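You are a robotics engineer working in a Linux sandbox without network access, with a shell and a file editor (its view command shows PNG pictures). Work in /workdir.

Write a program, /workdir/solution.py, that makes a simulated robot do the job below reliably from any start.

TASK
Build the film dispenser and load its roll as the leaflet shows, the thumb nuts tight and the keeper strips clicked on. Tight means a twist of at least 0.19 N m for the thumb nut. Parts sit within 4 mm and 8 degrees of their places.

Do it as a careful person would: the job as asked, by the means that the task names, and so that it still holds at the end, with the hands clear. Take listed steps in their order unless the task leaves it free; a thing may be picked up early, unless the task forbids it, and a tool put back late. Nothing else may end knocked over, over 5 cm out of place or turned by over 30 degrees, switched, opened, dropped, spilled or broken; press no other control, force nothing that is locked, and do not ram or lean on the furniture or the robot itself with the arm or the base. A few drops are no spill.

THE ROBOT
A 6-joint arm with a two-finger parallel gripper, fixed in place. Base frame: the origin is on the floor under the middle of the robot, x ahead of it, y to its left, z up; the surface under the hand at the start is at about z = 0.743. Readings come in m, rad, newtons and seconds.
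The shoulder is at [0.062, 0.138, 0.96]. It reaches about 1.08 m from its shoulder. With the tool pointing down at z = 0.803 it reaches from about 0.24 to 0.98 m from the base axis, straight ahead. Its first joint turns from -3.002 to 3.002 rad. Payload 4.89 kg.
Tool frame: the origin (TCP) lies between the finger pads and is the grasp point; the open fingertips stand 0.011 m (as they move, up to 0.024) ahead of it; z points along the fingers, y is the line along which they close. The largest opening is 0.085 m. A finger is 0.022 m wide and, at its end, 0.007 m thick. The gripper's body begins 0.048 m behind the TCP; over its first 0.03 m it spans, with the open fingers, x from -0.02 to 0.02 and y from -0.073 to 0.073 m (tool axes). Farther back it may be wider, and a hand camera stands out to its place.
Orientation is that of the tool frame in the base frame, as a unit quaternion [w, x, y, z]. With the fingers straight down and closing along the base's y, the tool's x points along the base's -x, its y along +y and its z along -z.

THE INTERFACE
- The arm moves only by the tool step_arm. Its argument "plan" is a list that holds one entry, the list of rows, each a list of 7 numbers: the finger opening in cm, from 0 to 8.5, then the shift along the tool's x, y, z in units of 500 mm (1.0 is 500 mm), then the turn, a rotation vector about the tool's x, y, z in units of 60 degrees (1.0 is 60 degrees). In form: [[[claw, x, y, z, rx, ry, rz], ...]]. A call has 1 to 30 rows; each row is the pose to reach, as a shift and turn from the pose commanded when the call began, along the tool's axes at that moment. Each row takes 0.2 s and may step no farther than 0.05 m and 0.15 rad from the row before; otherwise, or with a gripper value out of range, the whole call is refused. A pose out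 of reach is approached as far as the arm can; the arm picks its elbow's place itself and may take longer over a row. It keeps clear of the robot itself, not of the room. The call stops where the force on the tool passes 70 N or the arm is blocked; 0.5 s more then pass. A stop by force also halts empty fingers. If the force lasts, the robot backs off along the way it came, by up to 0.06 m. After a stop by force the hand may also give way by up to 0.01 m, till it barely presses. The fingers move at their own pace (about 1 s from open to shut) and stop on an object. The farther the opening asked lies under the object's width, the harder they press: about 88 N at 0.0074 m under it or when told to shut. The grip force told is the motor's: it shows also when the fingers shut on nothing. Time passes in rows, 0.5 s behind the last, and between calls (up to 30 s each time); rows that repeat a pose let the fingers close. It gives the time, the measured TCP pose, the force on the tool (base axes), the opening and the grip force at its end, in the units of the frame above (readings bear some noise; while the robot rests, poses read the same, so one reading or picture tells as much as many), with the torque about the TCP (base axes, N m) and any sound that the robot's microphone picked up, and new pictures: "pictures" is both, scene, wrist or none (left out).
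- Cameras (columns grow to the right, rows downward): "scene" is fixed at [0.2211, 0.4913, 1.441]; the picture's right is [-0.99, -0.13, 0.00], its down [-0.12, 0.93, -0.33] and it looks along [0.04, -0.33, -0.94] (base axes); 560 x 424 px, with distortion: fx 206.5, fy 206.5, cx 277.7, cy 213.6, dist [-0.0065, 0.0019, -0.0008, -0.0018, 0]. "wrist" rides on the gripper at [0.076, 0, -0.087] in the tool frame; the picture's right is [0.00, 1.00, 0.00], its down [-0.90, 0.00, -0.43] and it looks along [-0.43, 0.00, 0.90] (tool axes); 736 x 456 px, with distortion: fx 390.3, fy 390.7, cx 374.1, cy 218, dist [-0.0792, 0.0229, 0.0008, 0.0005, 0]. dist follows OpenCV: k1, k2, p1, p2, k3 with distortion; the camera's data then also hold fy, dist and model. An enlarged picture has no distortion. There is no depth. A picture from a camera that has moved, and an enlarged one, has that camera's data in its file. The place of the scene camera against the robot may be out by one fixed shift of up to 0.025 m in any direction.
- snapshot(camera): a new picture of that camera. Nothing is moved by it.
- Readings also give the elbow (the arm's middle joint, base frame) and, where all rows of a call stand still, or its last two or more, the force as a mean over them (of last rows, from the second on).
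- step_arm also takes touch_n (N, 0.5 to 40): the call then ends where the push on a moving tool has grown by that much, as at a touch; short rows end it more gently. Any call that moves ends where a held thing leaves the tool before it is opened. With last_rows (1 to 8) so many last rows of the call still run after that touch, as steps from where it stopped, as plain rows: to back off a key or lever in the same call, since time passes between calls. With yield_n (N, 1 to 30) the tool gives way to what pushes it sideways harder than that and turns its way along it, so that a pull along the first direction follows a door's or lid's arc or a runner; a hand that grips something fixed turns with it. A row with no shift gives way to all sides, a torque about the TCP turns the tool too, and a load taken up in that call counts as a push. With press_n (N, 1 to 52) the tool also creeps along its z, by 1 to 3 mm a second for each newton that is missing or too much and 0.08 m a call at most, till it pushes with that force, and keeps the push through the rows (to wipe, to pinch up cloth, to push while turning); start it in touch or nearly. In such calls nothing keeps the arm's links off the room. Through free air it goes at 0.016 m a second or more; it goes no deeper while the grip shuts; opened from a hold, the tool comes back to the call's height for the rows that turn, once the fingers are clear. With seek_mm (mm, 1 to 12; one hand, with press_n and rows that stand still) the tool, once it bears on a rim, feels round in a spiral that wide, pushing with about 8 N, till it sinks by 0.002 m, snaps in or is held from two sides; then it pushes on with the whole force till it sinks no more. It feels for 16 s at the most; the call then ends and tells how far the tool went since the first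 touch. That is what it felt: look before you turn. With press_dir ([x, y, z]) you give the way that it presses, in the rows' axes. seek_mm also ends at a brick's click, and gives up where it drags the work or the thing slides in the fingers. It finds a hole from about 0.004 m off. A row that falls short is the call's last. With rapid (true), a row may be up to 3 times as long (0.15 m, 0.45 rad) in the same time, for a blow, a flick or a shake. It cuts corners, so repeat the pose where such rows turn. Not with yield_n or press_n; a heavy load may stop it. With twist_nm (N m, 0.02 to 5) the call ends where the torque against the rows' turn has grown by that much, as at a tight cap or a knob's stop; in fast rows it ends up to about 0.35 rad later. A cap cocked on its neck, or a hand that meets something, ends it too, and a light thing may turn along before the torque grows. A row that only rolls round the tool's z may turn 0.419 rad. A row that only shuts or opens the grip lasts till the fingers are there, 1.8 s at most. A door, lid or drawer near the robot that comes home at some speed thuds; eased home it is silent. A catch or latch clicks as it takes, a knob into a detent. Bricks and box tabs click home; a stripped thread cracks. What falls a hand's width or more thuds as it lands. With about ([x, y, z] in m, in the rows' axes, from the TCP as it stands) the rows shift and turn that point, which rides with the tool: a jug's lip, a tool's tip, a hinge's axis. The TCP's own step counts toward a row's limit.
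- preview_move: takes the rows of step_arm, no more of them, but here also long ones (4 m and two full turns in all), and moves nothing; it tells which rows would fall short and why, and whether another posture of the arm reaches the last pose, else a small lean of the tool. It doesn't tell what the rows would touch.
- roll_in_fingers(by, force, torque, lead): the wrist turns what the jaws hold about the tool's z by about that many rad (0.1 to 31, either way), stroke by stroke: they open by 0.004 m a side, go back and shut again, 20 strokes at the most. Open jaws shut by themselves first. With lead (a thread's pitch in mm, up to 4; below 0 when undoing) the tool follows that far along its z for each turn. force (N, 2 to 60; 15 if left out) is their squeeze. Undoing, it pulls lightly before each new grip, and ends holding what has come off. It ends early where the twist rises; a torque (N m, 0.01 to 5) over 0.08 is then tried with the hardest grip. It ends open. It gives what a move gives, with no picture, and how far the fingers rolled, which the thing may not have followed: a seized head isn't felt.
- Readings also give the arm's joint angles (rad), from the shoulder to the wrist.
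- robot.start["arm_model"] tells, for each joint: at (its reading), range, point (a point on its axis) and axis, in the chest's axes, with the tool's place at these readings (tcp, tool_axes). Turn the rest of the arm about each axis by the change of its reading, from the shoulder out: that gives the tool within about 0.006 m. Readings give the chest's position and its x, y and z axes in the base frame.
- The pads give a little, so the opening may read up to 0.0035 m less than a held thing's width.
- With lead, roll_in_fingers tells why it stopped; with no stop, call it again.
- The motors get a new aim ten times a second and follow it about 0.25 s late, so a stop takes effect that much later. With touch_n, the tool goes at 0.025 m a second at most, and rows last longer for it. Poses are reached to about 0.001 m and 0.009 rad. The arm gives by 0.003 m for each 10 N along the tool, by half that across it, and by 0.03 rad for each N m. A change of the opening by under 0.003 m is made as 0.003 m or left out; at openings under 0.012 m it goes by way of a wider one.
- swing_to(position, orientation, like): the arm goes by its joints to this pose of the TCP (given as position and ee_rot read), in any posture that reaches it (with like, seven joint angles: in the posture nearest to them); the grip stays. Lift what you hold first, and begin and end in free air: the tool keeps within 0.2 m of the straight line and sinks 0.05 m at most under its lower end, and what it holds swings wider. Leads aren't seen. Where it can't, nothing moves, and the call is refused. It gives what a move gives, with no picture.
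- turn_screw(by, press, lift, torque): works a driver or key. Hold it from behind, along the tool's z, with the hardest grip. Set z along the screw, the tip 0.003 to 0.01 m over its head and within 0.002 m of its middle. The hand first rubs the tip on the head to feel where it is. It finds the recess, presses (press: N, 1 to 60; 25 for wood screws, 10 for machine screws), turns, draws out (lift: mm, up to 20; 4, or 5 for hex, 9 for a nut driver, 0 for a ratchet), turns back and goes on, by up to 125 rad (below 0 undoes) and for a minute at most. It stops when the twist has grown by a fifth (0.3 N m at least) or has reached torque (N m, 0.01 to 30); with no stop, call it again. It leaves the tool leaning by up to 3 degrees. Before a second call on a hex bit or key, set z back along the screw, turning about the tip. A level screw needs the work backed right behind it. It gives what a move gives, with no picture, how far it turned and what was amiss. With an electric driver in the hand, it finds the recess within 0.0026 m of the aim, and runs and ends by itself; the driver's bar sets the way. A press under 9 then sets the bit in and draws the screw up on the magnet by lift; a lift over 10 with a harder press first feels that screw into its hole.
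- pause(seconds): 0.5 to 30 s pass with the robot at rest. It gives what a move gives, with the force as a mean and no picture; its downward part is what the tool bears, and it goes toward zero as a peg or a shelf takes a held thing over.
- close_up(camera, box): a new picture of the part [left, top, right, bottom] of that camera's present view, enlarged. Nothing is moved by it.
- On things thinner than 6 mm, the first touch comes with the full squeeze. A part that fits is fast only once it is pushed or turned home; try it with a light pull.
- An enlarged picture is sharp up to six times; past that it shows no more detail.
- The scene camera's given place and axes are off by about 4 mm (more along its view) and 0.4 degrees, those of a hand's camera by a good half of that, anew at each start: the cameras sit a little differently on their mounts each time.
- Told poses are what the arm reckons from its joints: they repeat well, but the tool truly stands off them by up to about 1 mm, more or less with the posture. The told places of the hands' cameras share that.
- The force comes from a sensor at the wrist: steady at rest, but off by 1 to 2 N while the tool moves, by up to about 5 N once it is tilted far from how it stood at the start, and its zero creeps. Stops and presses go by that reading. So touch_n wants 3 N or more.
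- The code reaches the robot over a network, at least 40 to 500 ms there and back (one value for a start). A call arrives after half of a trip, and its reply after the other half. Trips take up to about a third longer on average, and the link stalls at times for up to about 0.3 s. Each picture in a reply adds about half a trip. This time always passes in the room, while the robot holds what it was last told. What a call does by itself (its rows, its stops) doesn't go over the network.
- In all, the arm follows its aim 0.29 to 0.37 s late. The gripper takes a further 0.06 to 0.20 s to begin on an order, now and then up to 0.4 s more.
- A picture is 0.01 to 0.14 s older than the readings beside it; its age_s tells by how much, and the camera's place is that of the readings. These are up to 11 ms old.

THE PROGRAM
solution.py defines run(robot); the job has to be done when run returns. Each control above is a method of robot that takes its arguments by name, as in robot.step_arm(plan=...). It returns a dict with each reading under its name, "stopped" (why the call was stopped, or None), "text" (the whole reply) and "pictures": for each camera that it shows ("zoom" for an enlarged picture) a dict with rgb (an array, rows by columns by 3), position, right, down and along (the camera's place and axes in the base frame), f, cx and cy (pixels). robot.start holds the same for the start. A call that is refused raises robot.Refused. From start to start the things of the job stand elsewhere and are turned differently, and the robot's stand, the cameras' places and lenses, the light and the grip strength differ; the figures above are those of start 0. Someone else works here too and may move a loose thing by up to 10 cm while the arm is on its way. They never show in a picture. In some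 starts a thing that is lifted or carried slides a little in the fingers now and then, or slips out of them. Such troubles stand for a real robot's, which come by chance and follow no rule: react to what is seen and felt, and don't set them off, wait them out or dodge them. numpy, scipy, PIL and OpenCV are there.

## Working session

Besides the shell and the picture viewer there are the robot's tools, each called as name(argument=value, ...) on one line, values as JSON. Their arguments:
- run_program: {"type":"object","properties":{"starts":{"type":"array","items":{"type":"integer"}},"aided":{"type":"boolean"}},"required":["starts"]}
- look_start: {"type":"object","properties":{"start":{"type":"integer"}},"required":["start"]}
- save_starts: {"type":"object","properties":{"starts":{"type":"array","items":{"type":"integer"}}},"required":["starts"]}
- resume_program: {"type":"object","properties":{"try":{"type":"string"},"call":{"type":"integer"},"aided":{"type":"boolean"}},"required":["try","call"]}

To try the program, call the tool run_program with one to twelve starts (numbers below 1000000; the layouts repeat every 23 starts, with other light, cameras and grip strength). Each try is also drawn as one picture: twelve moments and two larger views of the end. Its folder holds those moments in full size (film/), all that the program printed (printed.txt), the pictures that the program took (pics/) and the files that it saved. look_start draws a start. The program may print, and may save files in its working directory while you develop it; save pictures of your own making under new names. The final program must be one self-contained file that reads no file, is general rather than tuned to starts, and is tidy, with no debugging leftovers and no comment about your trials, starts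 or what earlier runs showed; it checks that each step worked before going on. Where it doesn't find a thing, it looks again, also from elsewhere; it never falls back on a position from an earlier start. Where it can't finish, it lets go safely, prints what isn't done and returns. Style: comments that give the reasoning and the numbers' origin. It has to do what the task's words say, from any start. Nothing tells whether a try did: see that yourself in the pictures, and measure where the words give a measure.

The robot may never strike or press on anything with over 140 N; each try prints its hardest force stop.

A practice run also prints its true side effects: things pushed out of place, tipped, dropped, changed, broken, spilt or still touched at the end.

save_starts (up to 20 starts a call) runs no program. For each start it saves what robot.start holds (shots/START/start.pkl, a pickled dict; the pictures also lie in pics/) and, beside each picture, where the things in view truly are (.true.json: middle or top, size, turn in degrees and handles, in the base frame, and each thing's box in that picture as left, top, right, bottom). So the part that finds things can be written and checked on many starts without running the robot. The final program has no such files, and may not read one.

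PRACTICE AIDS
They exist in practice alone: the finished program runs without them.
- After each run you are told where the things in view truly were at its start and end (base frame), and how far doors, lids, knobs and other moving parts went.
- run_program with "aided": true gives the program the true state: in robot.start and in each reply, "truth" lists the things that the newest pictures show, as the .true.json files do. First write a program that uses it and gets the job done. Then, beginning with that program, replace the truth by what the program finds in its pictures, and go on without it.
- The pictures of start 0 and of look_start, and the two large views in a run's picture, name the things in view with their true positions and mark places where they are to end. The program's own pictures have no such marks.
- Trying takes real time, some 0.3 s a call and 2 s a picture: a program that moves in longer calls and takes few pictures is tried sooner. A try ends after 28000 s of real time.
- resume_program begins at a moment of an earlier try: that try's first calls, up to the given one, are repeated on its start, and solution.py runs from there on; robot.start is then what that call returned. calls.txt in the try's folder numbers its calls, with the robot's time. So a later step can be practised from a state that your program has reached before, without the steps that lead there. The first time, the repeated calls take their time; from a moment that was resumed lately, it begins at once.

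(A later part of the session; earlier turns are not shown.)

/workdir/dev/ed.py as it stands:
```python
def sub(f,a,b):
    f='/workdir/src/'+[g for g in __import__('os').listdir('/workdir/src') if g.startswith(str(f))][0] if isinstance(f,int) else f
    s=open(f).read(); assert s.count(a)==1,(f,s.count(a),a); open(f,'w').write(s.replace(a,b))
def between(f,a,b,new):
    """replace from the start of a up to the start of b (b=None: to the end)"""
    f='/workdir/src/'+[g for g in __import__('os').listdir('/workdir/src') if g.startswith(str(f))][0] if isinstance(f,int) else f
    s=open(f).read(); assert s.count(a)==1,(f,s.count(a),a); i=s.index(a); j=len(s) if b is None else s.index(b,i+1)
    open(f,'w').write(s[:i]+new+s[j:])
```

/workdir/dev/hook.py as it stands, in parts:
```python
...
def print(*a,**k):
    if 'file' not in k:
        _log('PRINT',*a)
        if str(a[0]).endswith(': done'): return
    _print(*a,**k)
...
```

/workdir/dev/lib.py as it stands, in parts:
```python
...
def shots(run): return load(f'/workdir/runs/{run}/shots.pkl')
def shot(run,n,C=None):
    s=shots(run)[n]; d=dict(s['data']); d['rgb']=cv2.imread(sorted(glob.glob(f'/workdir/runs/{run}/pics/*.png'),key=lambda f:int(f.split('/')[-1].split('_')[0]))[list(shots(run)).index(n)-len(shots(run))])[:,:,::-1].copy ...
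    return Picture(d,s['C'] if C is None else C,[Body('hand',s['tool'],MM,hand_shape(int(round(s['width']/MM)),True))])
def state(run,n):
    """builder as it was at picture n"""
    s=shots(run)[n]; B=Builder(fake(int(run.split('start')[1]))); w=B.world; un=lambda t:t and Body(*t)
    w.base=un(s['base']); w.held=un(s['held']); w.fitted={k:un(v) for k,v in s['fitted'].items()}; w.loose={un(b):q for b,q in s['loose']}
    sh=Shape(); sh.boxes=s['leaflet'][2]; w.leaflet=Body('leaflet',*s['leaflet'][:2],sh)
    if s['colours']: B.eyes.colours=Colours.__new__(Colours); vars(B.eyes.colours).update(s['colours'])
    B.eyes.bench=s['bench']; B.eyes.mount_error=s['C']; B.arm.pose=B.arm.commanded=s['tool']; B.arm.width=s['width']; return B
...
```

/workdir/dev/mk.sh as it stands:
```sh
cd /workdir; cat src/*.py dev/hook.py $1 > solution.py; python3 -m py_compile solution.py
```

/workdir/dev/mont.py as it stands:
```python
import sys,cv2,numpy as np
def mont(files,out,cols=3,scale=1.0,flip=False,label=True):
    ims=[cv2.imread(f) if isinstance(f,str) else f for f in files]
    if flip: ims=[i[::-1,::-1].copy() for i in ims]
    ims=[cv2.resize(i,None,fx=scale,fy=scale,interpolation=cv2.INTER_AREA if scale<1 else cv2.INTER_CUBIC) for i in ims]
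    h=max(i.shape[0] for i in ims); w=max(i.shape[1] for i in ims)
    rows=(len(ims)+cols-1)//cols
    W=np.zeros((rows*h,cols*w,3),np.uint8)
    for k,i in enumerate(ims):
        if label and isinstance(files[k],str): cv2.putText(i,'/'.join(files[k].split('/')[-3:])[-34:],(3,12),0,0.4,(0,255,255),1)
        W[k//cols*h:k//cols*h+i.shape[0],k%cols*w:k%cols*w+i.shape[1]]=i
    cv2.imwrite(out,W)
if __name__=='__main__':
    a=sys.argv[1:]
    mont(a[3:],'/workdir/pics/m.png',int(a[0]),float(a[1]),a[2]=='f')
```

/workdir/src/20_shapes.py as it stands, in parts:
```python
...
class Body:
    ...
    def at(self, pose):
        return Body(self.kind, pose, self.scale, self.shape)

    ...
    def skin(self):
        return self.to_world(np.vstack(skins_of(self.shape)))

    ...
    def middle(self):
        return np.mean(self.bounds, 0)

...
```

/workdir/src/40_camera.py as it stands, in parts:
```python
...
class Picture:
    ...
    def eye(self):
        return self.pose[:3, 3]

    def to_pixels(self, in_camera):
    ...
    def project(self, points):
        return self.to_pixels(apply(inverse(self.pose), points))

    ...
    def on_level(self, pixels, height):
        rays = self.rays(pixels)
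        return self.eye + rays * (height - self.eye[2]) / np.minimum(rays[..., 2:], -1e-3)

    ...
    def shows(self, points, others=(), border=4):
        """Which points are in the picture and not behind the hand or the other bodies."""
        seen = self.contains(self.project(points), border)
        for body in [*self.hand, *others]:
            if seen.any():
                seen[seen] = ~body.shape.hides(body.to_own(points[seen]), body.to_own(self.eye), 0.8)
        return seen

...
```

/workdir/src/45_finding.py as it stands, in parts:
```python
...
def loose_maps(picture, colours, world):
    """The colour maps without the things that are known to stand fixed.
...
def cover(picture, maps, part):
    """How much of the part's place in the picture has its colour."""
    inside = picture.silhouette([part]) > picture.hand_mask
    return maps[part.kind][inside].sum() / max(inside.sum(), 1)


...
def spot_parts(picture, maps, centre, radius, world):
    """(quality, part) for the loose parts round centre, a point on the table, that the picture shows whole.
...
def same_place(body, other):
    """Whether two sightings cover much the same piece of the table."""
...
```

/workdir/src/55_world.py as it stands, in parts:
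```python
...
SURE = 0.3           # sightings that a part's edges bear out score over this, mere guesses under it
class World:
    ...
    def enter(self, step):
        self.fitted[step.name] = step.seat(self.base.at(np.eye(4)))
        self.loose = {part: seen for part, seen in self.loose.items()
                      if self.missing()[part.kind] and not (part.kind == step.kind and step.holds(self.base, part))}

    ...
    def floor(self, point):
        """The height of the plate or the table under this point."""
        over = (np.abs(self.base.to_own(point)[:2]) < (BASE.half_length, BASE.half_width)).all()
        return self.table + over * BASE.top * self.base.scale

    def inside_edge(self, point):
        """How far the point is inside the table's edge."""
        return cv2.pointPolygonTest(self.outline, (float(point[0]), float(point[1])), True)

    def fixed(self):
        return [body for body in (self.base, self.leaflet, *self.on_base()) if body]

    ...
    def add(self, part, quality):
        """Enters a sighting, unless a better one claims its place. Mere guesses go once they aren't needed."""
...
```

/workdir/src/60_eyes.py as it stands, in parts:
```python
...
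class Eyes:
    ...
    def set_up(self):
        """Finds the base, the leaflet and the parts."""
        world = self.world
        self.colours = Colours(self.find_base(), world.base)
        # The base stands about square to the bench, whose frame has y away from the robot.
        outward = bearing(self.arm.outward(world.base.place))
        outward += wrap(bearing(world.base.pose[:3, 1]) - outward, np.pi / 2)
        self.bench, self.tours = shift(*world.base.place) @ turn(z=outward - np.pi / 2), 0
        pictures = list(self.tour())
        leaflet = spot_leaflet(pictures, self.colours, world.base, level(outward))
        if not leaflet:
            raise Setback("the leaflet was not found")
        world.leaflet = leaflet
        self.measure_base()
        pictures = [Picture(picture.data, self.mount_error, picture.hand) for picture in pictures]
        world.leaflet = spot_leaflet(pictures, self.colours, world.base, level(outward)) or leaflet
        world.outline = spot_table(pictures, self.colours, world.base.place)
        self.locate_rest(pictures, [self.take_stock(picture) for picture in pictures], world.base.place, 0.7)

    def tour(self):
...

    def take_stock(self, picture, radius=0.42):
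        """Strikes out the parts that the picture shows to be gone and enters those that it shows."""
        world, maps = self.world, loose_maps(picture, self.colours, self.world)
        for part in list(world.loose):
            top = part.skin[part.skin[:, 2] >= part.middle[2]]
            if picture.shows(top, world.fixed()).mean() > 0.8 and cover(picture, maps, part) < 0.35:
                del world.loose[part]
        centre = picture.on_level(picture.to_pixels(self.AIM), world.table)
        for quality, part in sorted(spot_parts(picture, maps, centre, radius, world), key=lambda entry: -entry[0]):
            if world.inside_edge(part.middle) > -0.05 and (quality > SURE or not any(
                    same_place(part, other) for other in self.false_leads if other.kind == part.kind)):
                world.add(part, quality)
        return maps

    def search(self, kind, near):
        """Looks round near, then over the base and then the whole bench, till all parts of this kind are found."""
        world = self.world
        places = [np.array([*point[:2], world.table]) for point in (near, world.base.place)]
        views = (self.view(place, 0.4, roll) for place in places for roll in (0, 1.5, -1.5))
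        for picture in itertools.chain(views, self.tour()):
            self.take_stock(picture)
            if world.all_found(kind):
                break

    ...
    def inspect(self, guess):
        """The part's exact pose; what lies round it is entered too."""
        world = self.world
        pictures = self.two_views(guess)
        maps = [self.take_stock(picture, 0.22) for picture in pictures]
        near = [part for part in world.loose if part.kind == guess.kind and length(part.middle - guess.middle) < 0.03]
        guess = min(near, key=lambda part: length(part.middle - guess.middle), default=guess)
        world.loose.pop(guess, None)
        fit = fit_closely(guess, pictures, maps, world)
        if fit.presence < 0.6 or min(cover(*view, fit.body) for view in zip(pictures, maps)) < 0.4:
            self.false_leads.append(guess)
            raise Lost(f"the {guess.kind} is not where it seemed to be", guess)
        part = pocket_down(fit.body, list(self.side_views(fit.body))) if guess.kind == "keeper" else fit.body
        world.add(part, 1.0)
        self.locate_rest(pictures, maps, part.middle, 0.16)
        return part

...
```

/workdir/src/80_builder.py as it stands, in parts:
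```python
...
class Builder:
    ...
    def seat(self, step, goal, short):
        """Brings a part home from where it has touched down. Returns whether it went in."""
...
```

```bash
cd /workdir; cat src/45_finding.py
```

```text
# --------------------------------------------------------------------------
# Finding things in a picture.
# --------------------------------------------------------------------------

class TopView:
    """A picture seen from straight above: a square of cells on the level plane through centre."""

    def __init__(self, picture, centre, radius, cell):
        self.centre, self.cell, self.middle = np.array(centre, float), cell, int(radius / cell)
        across, along = np.meshgrid(*2 * [np.arange(-self.middle, self.middle + 1) * cell])
        self.points = self.centre + np.dstack([across, along, 0 * across])
        self.pixels = picture.project(self.points)
        self.seen = (picture.contains(self.pixels) & (np.hypot(across, along) < radius)
                     & (sample(picture.hand_mask, self.pixels) == 0))

    def of(self, image):
        return sample(image, self.pixels) * self.seen

    def patches(self, likeness, size, turns, least, most):
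        """Up to most patches of this length and width that stand out in the map likeness (0 to 1).

        A patch scores its mean likeness, less that just beside it and that just beyond its ends,
        so a larger or longer area of the same colour scores low. Gives (score, pose) for each."""
        long, wide = (2 * int(round(side / self.cell / 2 - 0.5)) + 1 for side in size)
        rim = 2 * max(2, int(8 * MM / self.cell))
        found, likeness = [], likeness.astype(np.float32)
        while len(found) < most and likeness.sum() > least * long * wide:
            best = (least, None, None)
            for angle in np.arange(turns) * np.pi / turns:
                spin = cv2.getRotationMatrix2D((self.middle, self.middle), angle / DEG, 1)
                spun = cv2.warpAffine(likeness, spin, likeness.shape)
                inside, wider, longer = (cv2.boxFilter(spun, -1, box, normalize=False)
                                         for box in ((long, wide), (long, wide + rim), (long + rim, wide)))
                score = inside / (long * wide) - (0.6 * (wider - inside) / long + 0.4 * (longer - inside) / wide) / rim
                _, top, _, at = cv2.minMaxLoc(score)
                if top > best[0]:
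                    best = (top, angle, cv2.invertAffineTransform(spin) @ (*at, 1))
            score, angle, at = best
            if at is None:
                break
            found.append((score, shift(*self.centre) @ shift(*(at - self.middle) * self.cell) @ turn(z=angle)))
            outline = cv2.boxPoints((tuple(at), (long + 2, wide + 2), angle / DEG))
            cv2.fillConvexPoly(likeness, outline.round().astype(np.int32), 0)
        return found


def ramp(value, low, high):
    """0 at low, 1 at high, even between."""
    return np.clip((value - low) / (high - low), 0, 1)


def spot_base(picture, centre, scales):
    """Poses and scales at which a pale plate of the base's proportions lies in the picture."""
    view = TopView(picture, centre, 0.48, 4 * MM)
    # The base is pale in all three colours and the table is not, whatever the colour cast.
    dullest = view.of(picture.rgb.min(2).astype(np.float32))
    dark, pale = np.percentile(dullest[view.seen], [25, 93])
    likeness = ramp(dullest, 0.7 * dark + 0.3 * pale, 0.45 * dark + 0.55 * pale + 1)
    found = [(score, Body("base", raised(pose, -BASE.top * scale), scale)) for scale in scales
             for score, pose in view.patches(likeness, 2 * scale * np.array([BASE.half_length, BASE.half_width]),
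                                             45, 0.5, 1)]
    return max(found, key=lambda entry: entry[0], default=(0, None))


def fit_either_way(base, pictures, spread):
    """The base's outline is the same either way round; the studs and the socket tell which it is."""
    return max((Fit(base.at(base.pose @ turn(z=angle)), pictures, spread) for angle in (0, np.pi)),
               key=lambda fit: fit.support)


def calibrate(base, mount_error, fits, touched=None):
    """The base's pose and scale and the camera's mount error that explain all these fits at once.

    touched is a point of the plate's top that the fingertips have felt."""
    edges = []
    for probe in (fit.probes[0] for fit in fits):
        on_edge, offsets = probe.matches(1.5)
        pixels = probe.pixels + offsets[:, None] * probe.normals
        edges.append((probe.picture, probe.points[on_edge], pixels[on_edge], probe.normals[on_edge]))

    def changed(x):
        return Body("base", base.pose @ nudge(x[:6]), base.scale * (1 + x[6])), mount_error @ nudge(x[7:])

    def misses(x):
        body, error = changed(x)
        # In pixels; the other terms are weighed so that their usual error counts as one pixel.
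        terms = [((picture.to_pixels(apply(inverse(picture.told @ error), body.to_world(points))) - pixels)
                  * normals).sum(1) for picture, points, pixels, normals in edges]
        terms += [error[:3, 3] / (6 * MM), rotation_vector(error) / 0.008, body.pose[2, :2] / 0.002,
                  (body.place - base.place) / 0.03]
        if touched is not None:
            terms.append(np.full(100, body.to_own(touched)[2] - BASE.top))
        return np.concatenate(terms)

    return changed(least_squares(misses, np.zeros(13), x_scale=MM, loss="soft_l1", f_scale=0.5).x)


class Colours:
    """Tells the parts from the table by their tint: the logarithms of red and of blue over green.

    The base's plate is taken as white, which removes the camera's colour cast. The tints are
    then about: table (-0.35, 0.05), cheek (-0.5, 0.6), dish (-0.7, -0.5), roller (0.55, -1),
    post (0.15, -0.8), the wooden rest (0.2, -0.4), the film CREAM and the other parts GREY.
    The limits below lie between these."""

    GREY, CREAM = np.array([(-0.03, 0.04), (-0.01, -0.07)], np.float32)

    def __init__(self, picture, base):
        view = TopView(picture, base.place, 0.25, 4 * MM)
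        colours = sample(picture.rgb, view.pixels)
        gap = base.distance(view.points + BASE.top * base.scale * UP)
        self.white = np.median(colours[view.seen & (gap < 2 * MM)], 0).astype(np.float32)
        tints = self._split(colours[view.seen & (gap > 15 * MM)])[:, :2]
        strength = length(tints - self.GREY)
        self.table = np.median(tints[strength >= min(0.12, np.median(strength))], 0)

    def _split(self, rgb):
        red, green, blue = np.moveaxis(np.log(rgb / self.white + 0.03), -1, 0)
        return np.stack([red - green, blue - green, green], -1)

    def maps(self, picture):
        """For each kind of thing, how much each pixel looks like it (0 to 1)."""
        split = self._split(cv2.GaussianBlur(picture.rgb.astype(np.float32), (0, 0), 0.7))
        tint, red, blue = split[..., :2], split[..., 0], split[..., 1]
        bare = (length(tint - self.table) < 0.5 * length(self.table - self.GREY)) & (picture.hand_mask == 0)
        bare = cv2.morphologyEx(bare.astype(np.uint8), cv2.MORPH_OPEN, disc(2))
        # Sheen and shade change the table's look, so parts are compared with the table near them.
        usual = np.array([*self.table, np.median(split[..., 2][bare >= bare.max()])], np.float32)
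        weight = cv2.blur(bare.astype(np.float32), (151, 151))[..., None]
        table = (cv2.blur(split * bare[..., None], (151, 151)) + 0.01 * usual) / (weight + 0.01)
        grey, cream = (ramp(length(tint - own) / length(table[..., :2] - own), 0.7, 0.4)
                       for own in (self.GREY, self.CREAM))
        light, bluer = split[..., 2] - table[..., 2], blue - table[..., 1]
        return {"table": bare, "bar": grey, "nut": grey * ramp(light, 0.2, 0.0),
                "keeper": grey * ramp(light, 0.0, 0.25), "roll": cream * ramp(light, -0.2, 0.0),
                "cheek": ramp(bluer, 0.1, 0.25), "roller": ramp(red, 0.2, 0.35),
                "dish": ramp(bluer, -0.08, -0.18) * ramp(red, -0.1, -0.25),
                "post": ramp(blue, -0.2, -0.4) * ramp(np.abs(red - 0.1), 0.35, 0.25),
                "wood": ramp(red, 0.0, 0.1) * ramp(blue, -0.08, -0.2)}


def spot_table(pictures, colours, centre):
    """The outline of the table's top, as rows of x and y."""
    views = [TopView(picture, centre, 0.8, 8 * MM) for picture in pictures]
    times_bare = sum(view.of(colours.maps(picture)["table"]) for view, picture in zip(views, pictures))
    bare = times_bare > 0.4 * sum(view.seen for view in views)
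    outlines = cv2.findContours(cv2.morphologyEx(bare.astype(np.uint8), cv2.MORPH_CLOSE, disc(5)),
                                cv2.RETR_EXTERNAL, cv2.CHAIN_APPROX_SIMPLE)[0]
    columns, rows = max(outlines, key=cv2.contourArea)[:, 0].T
    return views[0].points[rows, columns, :2].astype(np.float32)


def spot_leaflet(pictures, colours, base, outward):
    """The leaflet on its easel, as a board to keep clear of, or None.

    Its foot is the longest straight border, facing the robot, of the large white area that no
    picture shows as table. The board is 0.32 m tall and leans back by about 35 degrees; 28 are
    assumed to be safe."""
    views = [TopView(picture, base.place + 0.15 * outward, 0.65, 4 * MM) for picture in pictures]
    paper, table = np.zeros((2, *views[0].seen.shape))
    for picture, view in zip(pictures, views):
        maps = colours.maps(picture)
        paper += view.of(maps["keeper"] * (1 - picture.silhouette([base], 3)))
        table += view.of(maps["table"])
    times_seen = sum(view.seen for view in views)
    area = cv2.morphologyEx((paper > 0.3 * times_seen).astype(np.uint8), cv2.MORPH_CLOSE, disc(5))
    area[(table > 0.5 * times_seen) | (base.distance(views[0].points) < 8 * MM)] = 0
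    outlines = cv2.findContours(area, cv2.RETR_EXTERNAL, cv2.CHAIN_APPROX_NONE)[0]
    area = cv2.morphologyEx(cv2.drawContours(area, outlines, -1, 1, -1), cv2.MORPH_OPEN, disc(9))
    outlines = cv2.findContours(area, cv2.RETR_EXTERNAL, cv2.CHAIN_APPROX_NONE)[0]
    if not outlines:
        return None
    columns, rows = max(outlines, key=cv2.contourArea)[:, 0].T
    border = views[0].points[rows, columns]
    lines = []
    for angle in bearing(outward) + np.arange(-45, 46) * DEG:
        depth = border @ level(angle)
        near = np.abs(depth - np.arange(depth.min(), depth.min() + 0.06, 2 * MM)[:, None]) < 4 * MM
        on_line = near[near.sum(1).argmax()]
        lines.append((on_line.sum(), angle, depth[on_line].mean()))
    _, angle, depth = max(lines)
    foot = shift(*depth * level(angle)[:2], base.place[2]) @ turn(z=angle - np.pi / 2)
    along, back, _ = apply(inverse(foot), border).T / MM
    shape = Shape()
    shape.box((along[np.abs(back) < 15].min() - 10, 0, 0), (along[np.abs(back) < 15].max() + 10, 150, 330))
    return Body("leaflet", foot @ turn(x=-28 * DEG), MM, shape)


def loose_maps(picture, colours, world):
    """The colour maps without the things that are known to stand fixed.

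    On the plate, grey parts don't show by their tint. There, whatever has edges that the base and
    its fitted parts don't account for is taken for one."""
    maps, fitted, base = colours.maps(picture), world.on_base(), world.base
    plate, covered = picture.silhouette([base], 2), picture.silhouette(fitted, 2)
    pixel = base.distance(picture.eye) / picture.focal[0]
    known = np.zeros_like(plate)
    for skin in skins_of(base.shape)[1:]:
        cv2.fillConvexPoly(known, cv2.convexHull(picture.project(base.to_world(skin)).round().astype(np.int32)), 1)
    plain = cv2.erode(plate, disc(2 + 4 * MM / pixel)) > cv2.dilate(known | covered | picture.hand_mask, disc(2 * MM / pixel))
    across, down, grain = picture.slopes(1)
    edges = (np.hypot(across.mean(2), down.mean(2)) > 0.008 + 1.5 * grain) & plain
    tabletop = np.zeros_like(plate)
    bare = cv2.findNonZero(cv2.morphologyEx(maps["table"], cv2.MORPH_OPEN, disc(7)) | plate)
    if bare is not None:
        tabletop = cv2.dilate(cv2.fillConvexPoly(tabletop, cv2.convexHull(bare), 1), disc(2))
    tabletop &= 1 - picture.silhouette([world.leaflet], 2)
    for kind in LIES:
        alike = GREY_KINDS if kind in GREY_KINDS else (kind,)
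        if kind in GREY_KINDS:
            wide = np.ptp(lying(kind, turn(), base.scale).skin[:, 1])
            stray = cv2.morphologyEx(edges.astype(np.uint8), cv2.MORPH_CLOSE, disc(0.6 * wide / pixel))
            maps[kind] = maps[kind] * np.where(plate > picture.silhouette(fitted), stray, 1)
        maps[kind] = (maps[kind] * (tabletop > picture.silhouette([part for part in fitted if part.kind in alike], 3))
                      ).astype(np.float32)
    return maps


def fit_lying(kind, lie, place, scale, pictures, others=(), loosely=False):
    """The best fit of a part that lies that way at about this level pose, either way round.

    loosely lets it lean as well, as on an edge or another part."""
    body = lying(kind, lie, scale)
    long, wide, _ = body.bounds[1] - body.bounds[0]
    if kind in ROUND:
        turns, spin = (1, 0) if abs(lie[2, 2]) > 0.9 else (8, 0.25)
    else:
        turns, spin = 1 if kind in RODS else 2, 0.25 * wide / long + 0.03
    spread = np.array([3 * MM + 0.1 * wide, 3 * MM + 0.1 * wide, MM, 0, 0, spin])
    if kind in RODS:
        # A rod may lie on the table, on its rest 10 mm higher, or with one end on each.
        place, spread = raised(place, 5 * MM), spread + (0.2 * wide, 0, 3 * MM, 0, 0.03, 0)
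    if loosely:
        spread += (0, 0, 4 * MM, 0.15 * (kind not in RODS), 0.12, 0)
    return max((Fit(body.moved(place @ turn(z=angle)), pictures, spread, others, place)
                for angle in np.arange(turns) * 2 * np.pi / turns), key=merit)


def merit(fit):
    """Ranks fits of a part in different lies, by the edges found less those missed.

    The count matters because one lie may have all the edges of another and some more."""
    return np.sqrt(fit.count) * (fit.support - 0.5) * (1.1 if upright(fit.body) else 1)


def with_maps(pictures, maps, kind):
    """What to fit a loose part to.

    A shiny rod's flank may be as dark as the table, while its gloss and its shadow have strong edges.
    So its colour map is used too: as a fourth colour, and by itself."""
    if kind not in RODS:
        return pictures
    layers = [100 * 4 ** m[kind] for m in maps]
    return [view for picture, layer in zip(pictures, layers)
            for view in (picture.showing(picture.rgb, layer), picture.showing(layer, layer))]


def fit_ends(rod, pictures, others=()):
    """A rod's flanks fit wherever it lies along them, so its ends are sought apart, up to 30 mm either way.

    A shoulder can pass for the end of a pin, so another place than the expected one has to fit clearly better."""
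    fits = {k: Fit(Body(rod.kind, rod.pose @ shift(x=4 * k * MM), rod.scale, ROD_ENDS[rod.kind]),
                   pictures, (1.5 * MM, 0, 0, 0, 0, 0), others) for k in range(-7, 8)}
    scores = {k: np.sqrt(fit.count) * (fit.support + fit.presence - 0.5) * (0.75 if k else 1) for k, fit in fits.items()}
    return fits[max(scores, key=scores.get)]


def fit_closely(guess, pictures, maps, world):
    """A part's pose from two close views. It is taken to lie flat unless another pose fits clearly better."""
    def worth(fit):
        sunk = fit.body.bounds[0][2] < world.table - 4 * MM
        return fit.support + min(cover(*view, fit.body) for view in zip(pictures, maps)) - sunk

    kind, scale, others = guess.kind, guess.scale, world.fixed()
    views = with_maps(pictures, maps, kind)
    spin = 0.03 * (kind not in ROUND or abs(guess.pose[2, 2]) < 0.9)
    free = Fit(guess, views, (4 * MM, 3 * MM, 5 * MM, 0.06 * (kind not in RODS), 0.06, spin), others, guess.level_frame)
    if free.presence < 0.7 or worth(free) < 1.25:
        fits = [fit_lying(kind, lie, place, scale, views, others, True) for lie in LIES[kind]
                for place in places_aloft(lying(kind, lie, scale), guess.middle, pictures, maps, world)]
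        free = max([free, *fits], key=worth)
    if kind in RODS:
        free = Fit(guess.at(fit_ends(free.body, views, others).body.pose), views, (MM, MM, MM, 0, 0.01, 0.01), others)
    place = raised(free.body.level_frame, world.floor(free.body.middle) - free.body.middle[2])
    if kind in RODS:
        flat = Fit(lying(kind, turn(), scale).moved(place), views, (1.5 * MM, 3 * MM, 0.5 * MM, 0, 0, spin), others)
        # Whatever a rod might rest on would lift it by more than this.
        margin = 0.04 if free.body.bounds[1][2] > flat.body.bounds[1][2] + 5.5 * MM else 0.25
    else:
        flat, margin = max((fit_lying(kind, lie, place, scale, views, others) for lie in LIES[kind]), key=merit), 0.1
    return free if worth(free) > worth(flat) + margin else flat


def pocket_down(keeper, pictures):
    """The keeper, turned about its length so that its pocket is on the face where the pictures show one.

    The pocket's end walls make that face's brightness vary lengthwise by over 5 %, against under
    3 % on a plain face. If no face shows this, the pocket is underneath."""
    def turned(body, quarters):
        return body.at(turned_about(body.pose, body.middle, turn(*body.pose[:3, 0] * quarters * np.pi / 2)))

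    def unevenness(quarters):
        body = turned(seen, quarters)
        picture = min(pictures, key=lambda picture: unit(picture.eye - body.place) @ body.pose[:3, 2])
        patch = np.dstack(np.meshgrid(np.arange(56, 63.6, 0.25), np.arange(-3.5, 3.6, 0.25), 0))
        ends = [sample(picture.rgb, picture.project(body.to_world(side * patch))) for side in (-1, 1)]
        return min(np.median(np.log(cv2.medianBlur(end, 5).mean(2) + 10).std(1)) for end in ends)

    seen = Fit(keeper, pictures, (MM, MM, MM, 0.05, 0.005, 0.01), frame=keeper.level_frame).body
    *open_to_view, under = sorted(range(4), key=lambda quarters: turned(keeper, quarters).pose[2, 2])
    return turned(keeper, max((0.04, under), *((unevenness(quarters), quarters) for quarters in open_to_view))[1])


def footprints(view, likeness, body, least, most):
    """(score, level pose under it) of the patches in a top view that are as large as this lying body."""
    long, wide, tall = body.bounds[1] - body.bounds[0]
    turns = 1 if abs(long / wide - 1) < 0.1 else max(18, int(3 * long / wide))
    return [(score, raised(place, -tall / 2)) for score, place in view.patches(likeness, (long, wide), turns, least, most)]


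def places_aloft(body, centre, pictures, maps, world):
    """The two likeliest places of a part at unknown height: where its patches in both pictures agree."""
    found = []
    for height in world.table + body.middle[2] + np.arange(0, 0.07, 0.008):
        views = [TopView(picture, (*centre[:2], height), body.bounds[1][0] + 0.05, 2 * MM) for picture in pictures]
        likeness = np.mean([view.of(m[body.kind]) for view, m in zip(views, maps)], 0) ** 2
        found += footprints(views[0], likeness, body, 0.2, 1)
    return [place for _, place in sorted(found, key=lambda entry: -entry[0])[:2]]


def cover(picture, maps, part):
    """How much of the part's place in the picture has its colour."""
    inside = picture.silhouette([part]) > picture.hand_mask
    return maps[part.kind][inside].sum() / max(inside.sum(), 1)


def spot_wood(picture, maps, centre, radius, world):
    """Points of the rods' wooden rest, which is 13 mm high, round centre."""
    view = TopView(picture, (*centre[:2], world.table + 10 * world.base.scale), radius, 3 * MM)
    wood = maps["wood"] * (1 - picture.silhouette([*world.loose, *world.fixed()], 3))
    points = view.points[cv2.morphologyEx(view.of(wood), cv2.MORPH_OPEN, np.ones((2, 2))) > 0.5]
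    points = points[np.array([world.inside_edge(point) > 0 for point in points], bool)]
    return np.vstack([points + height * world.base.scale * UP for height in (3, -1, -5)])


def spot_parts(picture, maps, centre, radius, world):
    """(quality, part) for the loose parts round centre, a point on the table, that the picture shows whole.

    A patch of the right colour and size gives a guess. If the part's edges don't bear it out, it
    remains as a poor one, for a closer look."""
    scale = world.base.scale
    for kind, count in world.missing().items():
        model = lying(kind, turn(), scale)
        long, wide, tall = model.bounds[1] - model.bounds[0]
        view = TopView(picture, centre + tall / 2 * UP, radius, max(2 * MM, wide / 14))
        for score, place in footprints(view, view.of(maps[kind]), model, 0.35, count + 2):
            ends = apply(place, [(side * (long / 2 + 6 * MM), 0, tall / 2) for side in (-1, 0, 1)])
            if not picture.shows(ends).all() or (length(ends - view.centre) > radius).any():
                continue
            floor = world.floor(place[:3, 3])
            place[:3, 3] = picture.on_level(picture.project(ends[1]), floor + tall / 2) - tall / 2 * UP
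            best = (SURE * score, model.moved(place))
            for lie in LIES[kind]:
                fit = fit_lying(kind, lie, place, scale, with_maps([picture], [maps], kind))
                if fit.presence > 0.65 and fit.share_seen > 0.8 and cover(picture, maps, fit.body) > 0.55:
                    sureness = fit.presence if kind in RODS else fit.support * (1 if upright(fit.body) else 0.7)
                    best = max(best, (score * sureness, fit.body), key=lambda entry: entry[0])
                    if fit.support > 0.75:
                        break
            yield best


def same_place(body, other):
    """Whether two sightings cover much the same piece of the table."""
    if length(body.middle - other.middle) > 0.12:
        return False
    other = other.at(raised(other.pose, body.middle[2] - other.middle[2]))
    return max((a.distance(b.skin) < 4 * MM).mean() for a, b in ((body, other), (other, body))) > 0.4
```

```bash
cd /workdir; cat > /tmp/a.py <<'E'
exec(open('/workdir/dev/lib.py').read())
run='036_start240'; ns=list(shots(run)); prev=None
for n in ns:
    s=shots(run)[n]
    r=[(tuple(np.round(b[1][:3,3],3).tolist()),round(float(q),2)) for b,q in s['loose'] if b[0]=='roll']
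    if r!=prev: print(n,r)
    prev=r
E
python3 /tmp/a.py; sed -n 286,296p runs/036_start240/log.txt | cut -c1-220
```

```text
3 []
53 [((1.054, 0.283, 0.771), 0.5)]
559 [((1.054, 0.283, 0.771), 0.5), ((0.65, 0.448, 0.775), 0.46)]
568 [((0.65, 0.448, 0.775), 0.46), ((1.073, 0.287, 0.765), 0.6)]
[520 1154s] PRINT rear roller: done
[559 1226s]  grip roller [937.9 287.7 766.2] r 0.92 cost 0.1 fits 1 lean 0 roll 1.0 open+18 t 0.2
[565 1237s]   fit fit_closely roller 0.76/0.88 n 552 [-0.2 -0.8 -2.6  0.  18.9 -6.4] err [ 0.6 -0.4  0.1] tilt 0 pic [562, 562]
[565 1237s]   ends roller 0.65/0.66 192 0.0 err [ 0.6 -0.4  0.1] tilt 0
[565 1237s]   fit fit_closely roller 0.77/0.88 n 552 [ 0.  -0.  -0.   0.   0.2 -0.2] err [ 0.6 -0.4  0.1] tilt 0 pic [562, 562]
[565 1237s]   fit fit_closely roller 0.43/0.57 n 530 [-0.2 -3.   0.1  0.   0.   3.8] err [ 2.8  1.7 -9.4] tilt 0 pic [562, 562]
[565 1237s]  grip roller [938.6 287.6 766.1] r 0.92 cost 0.1 fits 1 lean 0 roll 1.0 open+18 t 0.2
[568 1245s]   fit last_look roller 0.70/0.88 n 540 [ 0.2 -0.1  0.   0.   0.   1.7] err [ 0.5 -0.2  0.1] tilt 0 pic [568, 568]
[570 1249s]    step_arm {'touch_n': 6} [915.5 310.2 785.7] F [ 0.2  0.2 -0.5] Mz 0.03 w 0.0441 0.0 []
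[577 1263s] INJECT roller [-112.  -49.   74.]
[577 1263s] PRINT front roller: the roller slipped out of the fingers
```

```bash
cd /workdir; cat > /tmp/a.py <<'E'
exec(open('/workdir/dev/lib.py').read())
run='036_start240'; ns=list(shots(run)); prev=None
for n in ns:
    if 470<n<570:
        s=shots(run)[n]
        r=[(tuple(np.round(b[1][:3,3],3).tolist()),round(float(q),2)) for b,q in s['loose'] if b[0]=='roller']
        print(n,r)
n=max(k for k in ns if k<559)
p=shot(run,n); B=state(run,559); im=p.rgb[:,:,::-1].copy()
for b in B.world.loose:
    for q in p.project(b.skin[::5]): cv2.circle(im,(int(q[0]),int(q[1])),1,(0,0,255),-1)
cv2.imwrite('/workdir/pics/m.png',cv2.resize(im,None,fx=1.6,fy=1.6))
E
python3 /tmp/a.py; sed -n 257,286p runs/036_start240/log.txt | cut -c1-200
```

```text
472 [((0.937, 0.289, 0.77), 0.7), ((0.894, 0.249, 0.773), 0.66)]
475 [((0.937, 0.289, 0.77), 0.7), ((0.894, 0.249, 0.773), 0.66)]
478 [((0.937, 0.289, 0.77), 0.7), ((0.898, 0.246, 0.766), 1.0)]
493 [((0.937, 0.289, 0.77), 0.7)]
496 [((0.937, 0.289, 0.77), 0.7), ((0.736, 0.419, 0.786), 0.38)]
499 [((0.937, 0.289, 0.77), 0.7), ((0.736, 0.419, 0.786), 0.38)]
502 [((0.937, 0.289, 0.77), 0.7), ((0.722, 0.425, 0.8), 1.0)]
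512 [((0.937, 0.289, 0.77), 0.7)]
520 []
523 []
525 []
528 []
530 []
532 []
535 []
538 []
541 []
544 []
547 []
549 []
552 []
555 []
557 []
559 []
562 [((0.938, 0.288, 0.766), 0.65)]
565 [((0.938, 0.288, 0.766), 0.65)]
568 [((0.939, 0.288, 0.766), 1.0)]
[469 1062s]  grip roller [936.8 288.6 769.7] r 0.92 cost 0.1 fits 1 lean 0 roll 1.0 open+18 t 0.2
[469 1062s]  grip roller [894.  248.8 773.5] r 0.87 cost 0.1 fits 1 lean 0 roll 0.9 open+18 t 0.1
[475 1072s]   fit fit_closely roller 0.67/0.86 n 532 [-0.3 -0.7 -4.6  0.  38.3 -7.5] err [ 0.7 -0.3  0.1] tilt 0 pic [472, 472]
[475 1072s]   ends roller 0.64/0.64 184 0.0 err [ 0.7 -0.3  0.1] tilt 0
[475 1072s]   fit fit_closely roller 0.67/0.86 n 532 [-0.  -0.  -0.   0.   0.5 -0.3] err [ 0.7 -0.3  0.1] tilt 0 pic [472, 472]
[475 1072s]   fit fit_closely roller 0.44/0.60 n 522 [-0.  -7.   0.7  0.   0.   3.8] err [ 5.6  4.7 -8.7] tilt 0 pic [472, 472]
[475 1072s]  grip roller [897.7 245.7 766.1] r 0.87 cost 0.1 fits 1 lean 0 roll 0.9 open+18 t 0.2
[478 1080s]   fit last_look roller 0.66/0.86 n 544 [ 0.5 -0.2  0.   0.   0.   1. ] err [0.5 0.2 0.1] tilt 0 pic [478, 478]
[481 1085s]    step_arm {'touch_n': 6} [873.4 268.5 786.5] F [ 0.2  0.  -0.3] Mz 0.03 w 0.0441 0.0 []
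[490 1102s] INJECT roller [-57.  55.  87.]
[490 1102s] PRINT rear roller: the roller slipped out of the fingers
[493 1106s]  grip roller [736.2 419.4 785.7] r 0.80 cost 0.2 fits 1 lean 0 roll 1.1 open+18 t 0.2
[499 1115s]   fit fit_closely roller 0.41/0.55 n 428 [  1.2  -0.5  -2.9   0.   68.4 -10.4] err [ 14.   -5.7 -23.6] tilt 24 pic [496, 496]
[499 1115s]   ends roller 0.66/0.70 188 0.0 err [ 0.6  0.  -0.7] tilt 24
[499 1115s]   fit fit_closely roller 0.85/0.90 n 560 [ 0.   0.   0.   0.   1.  -0.7] err [ 0.6  0.  -0.6] tilt 24 pic [496, 496]
[499 1115s]   fit fit_closely roller 0.31/0.42 n 386 [-3.7 -3.4 -0.   0.   0.  38.2] err [  5.6  -0.3 -33.2] tilt 24 pic [496, 496]
[499 1115s]  grip roller [721.6 425.  800.4] r 0.79 cost 0.2 fits 1 lean 0 roll 1.3 open+18 t 0.2
[502 1124s]   fit last_look roller 0.89/0.95 n 390 [0.6 0.3 0.  0.  0.  3.9] err [-0.   0.3 -0.6] tilt 24 pic [502, 502]
[507 1132s]    step_arm {'touch_n': 6} [701.8 445.7 809. ] F [-0.1  0.1  0.5] Mz 0.04 w 0.0437 0.0 []
[512 1139s]   fit locate_held roller 0.91/0.95 n 164 [-0.3  0.1  0.1 -1.3 16.2  7.1] err [ 0.2  0.2 -1.2] tilt 12 pic [512]
[512 1139s]   fit locate_held roller 0.95/0.96 n 166 [-0.6  0.   0.5 -2.4 45.8  6.6] err [ 0.3  0.1 -2.6] tilt 12 pic [512]
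[512 1139s]   ends roller 0.83/0.83 52 0.0 err [ 0.2  0.2 -1.2] tilt 12
[512 1139s]   fit locate_base base 0.78/0.91 n 569 [ 0.4  0.6  0.   0.   0.  -3.9] err [-0.4 -0.3  1.8] tilt 0 pic [512]
[515 1147s]    step_arm {'touch_n': 4.5} [666.4 483.1 800.9] F [ 0.7  1.2 -2.4] Mz 0.04 w 0.0258 57.2 ['stopped in row 16: the force on the tool changed by as much as was asked; the commanded pose now
[515 1147s]  lower short -0.1
[520 1154s]   fit locate_base base 0.79/0.86 n 721 [-0.1 -0.2  0.   0.   0.   3.6] err [-0.2 -0.3  1.8] tilt 0 pic [520]
[520 1154s]   fit sees_fitted roller 0.90/0.92 n 110 [ 0.9 -0.3  0.4 -0.   2.7 -1.4] err [-0.   0.5 -1. ] tilt 12 pic [520]
[520 1154s]   ends roller 0.49/0.79 39 0.8 err [ 0.5 -0.1 -1. ] tilt 12
[520 1154s]  sees rear roller True
[520 1154s] PRINT rear roller: done
```

View /workdir/pics/m.png

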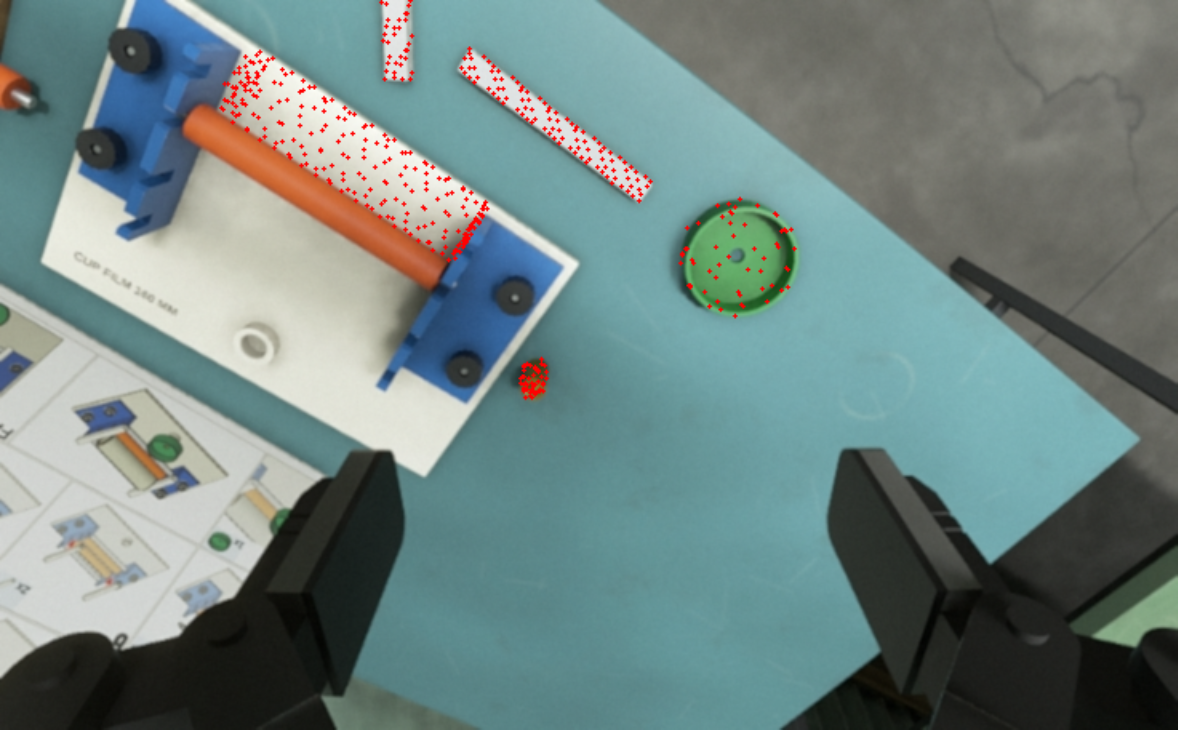

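```bash
cd /workdir; cat > /tmp/e.py <<'E'
exec(open('/workdir/dev/ed.py').read())
sub(55,'''        self.fitted[step.name] = step.seat(self.base.at(np.eye(4)))
''','''        self.fitted[step.name], self.held = step.seat(self.base.at(np.eye(4))), None
''')
between(60,'    def take_stock(','    def search(','''    def take_stock(self, picture, sought=None, radius=0.42):
        """Strikes out the parts that the picture shows to be gone and enters those that it shows.

        A strip of the plate between fitted parts can pass for a part, so there only the sought kind counts."""
        world, maps = self.world, loose_maps(picture, self.colours, self.world)
        for part in list(world.loose):
            top = part.skin[part.skin[:, 2] >= part.middle[2]]
            if picture.shows(top, world.fixed()).mean() > 0.8 and cover(picture, maps, part) < 0.35:
                del world.loose[part]
        centre = picture.on_level(picture.to_pixels(self.AIM), world.table)
        for quality, part in sorted(spot_parts(picture, maps, centre, radius, world), key=lambda entry: -entry[0]):
            refuted = quality <= SURE and any(same_place(part, lead) for lead in self.false_leads if lead.kind == part.kind)
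            if world.inside_edge(part.middle) > -0.05 and not refuted and (
                    part.kind == sought or world.floor(part.middle) == world.table):
                world.add(part, quality)
        return maps

''')
sub(60,'''            self.take_stock(picture)
''','''            self.take_stock(picture, kind)
''')
sub(60,'self.take_stock(picture, 0.22)','self.take_stock(picture, guess.kind, 0.22)')
E
python3 /tmp/e.py; cat dev/ed.py; grep -n "take_stock" src/*; sed -n '/def take_stock/,/def two_views/p' src/60_eyes.py | tail -22; sh dev/mk.sh
```

```text
def sub(f,a,b):
    f='/workdir/src/'+[g for g in __import__('os').listdir('/workdir/src') if g.startswith(str(f))][0] if isinstance(f,int) else f
    s=open(f).read(); assert s.count(a)==1,(f,s.count(a),a); open(f,'w').write(s.replace(a,b))
def between(f,a,b,new):
    """replace from the start of a up to the start of b (b=None: to the end)"""
    f='/workdir/src/'+[g for g in __import__('os').listdir('/workdir/src') if g.startswith(str(f))][0] if isinstance(f,int) else f
    s=open(f).read(); assert s.count(a)==1,(f,s.count(a),a); i=s.index(a); j=len(s) if b is None else s.index(b,i+1)
    open(f,'w').write(s[:i]+new+s[j:])
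src/60_eyes.py:160:        self.locate_rest(pictures, [self.take_stock(picture) for picture in pictures], world.base.place, 0.7)
src/60_eyes.py:174:    def take_stock(self, picture, sought=None, radius=0.42):
src/60_eyes.py:197:            self.take_stock(picture, kind)
src/60_eyes.py:223:        maps = [self.take_stock(picture, guess.kind, 0.22) for picture in pictures]
            top = part.skin[part.skin[:, 2] >= part.middle[2]]
            if picture.shows(top, world.fixed()).mean() > 0.8 and cover(picture, maps, part) < 0.35:
                del world.loose[part]
        centre = picture.on_level(picture.to_pixels(self.AIM), world.table)
        for quality, part in sorted(spot_parts(picture, maps, centre, radius, world), key=lambda entry: -entry[0]):
            refuted = quality <= SURE and any(same_place(part, lead) for lead in self.false_leads if lead.kind == part.kind)
            if world.inside_edge(part.middle) > -0.05 and not refuted and (
                    part.kind == sought or world.floor(part.middle) == world.table):
                world.add(part, quality)
        return maps

    def search(self, kind, near):
        """Looks round near, then over the base and then the whole bench, till all parts of this kind are found."""
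        world = self.world
        places = [np.array([*point[:2], world.table]) for point in (near, world.base.place)]
        views = (self.view(place, 0.4, roll) for place in places for roll in (0, 1.5, -1.5))
        for picture in itertools.chain(views, self.tour()):
            self.take_stock(picture, kind)
            if world.all_found(kind):
                break

    def two_views(self, part):
```

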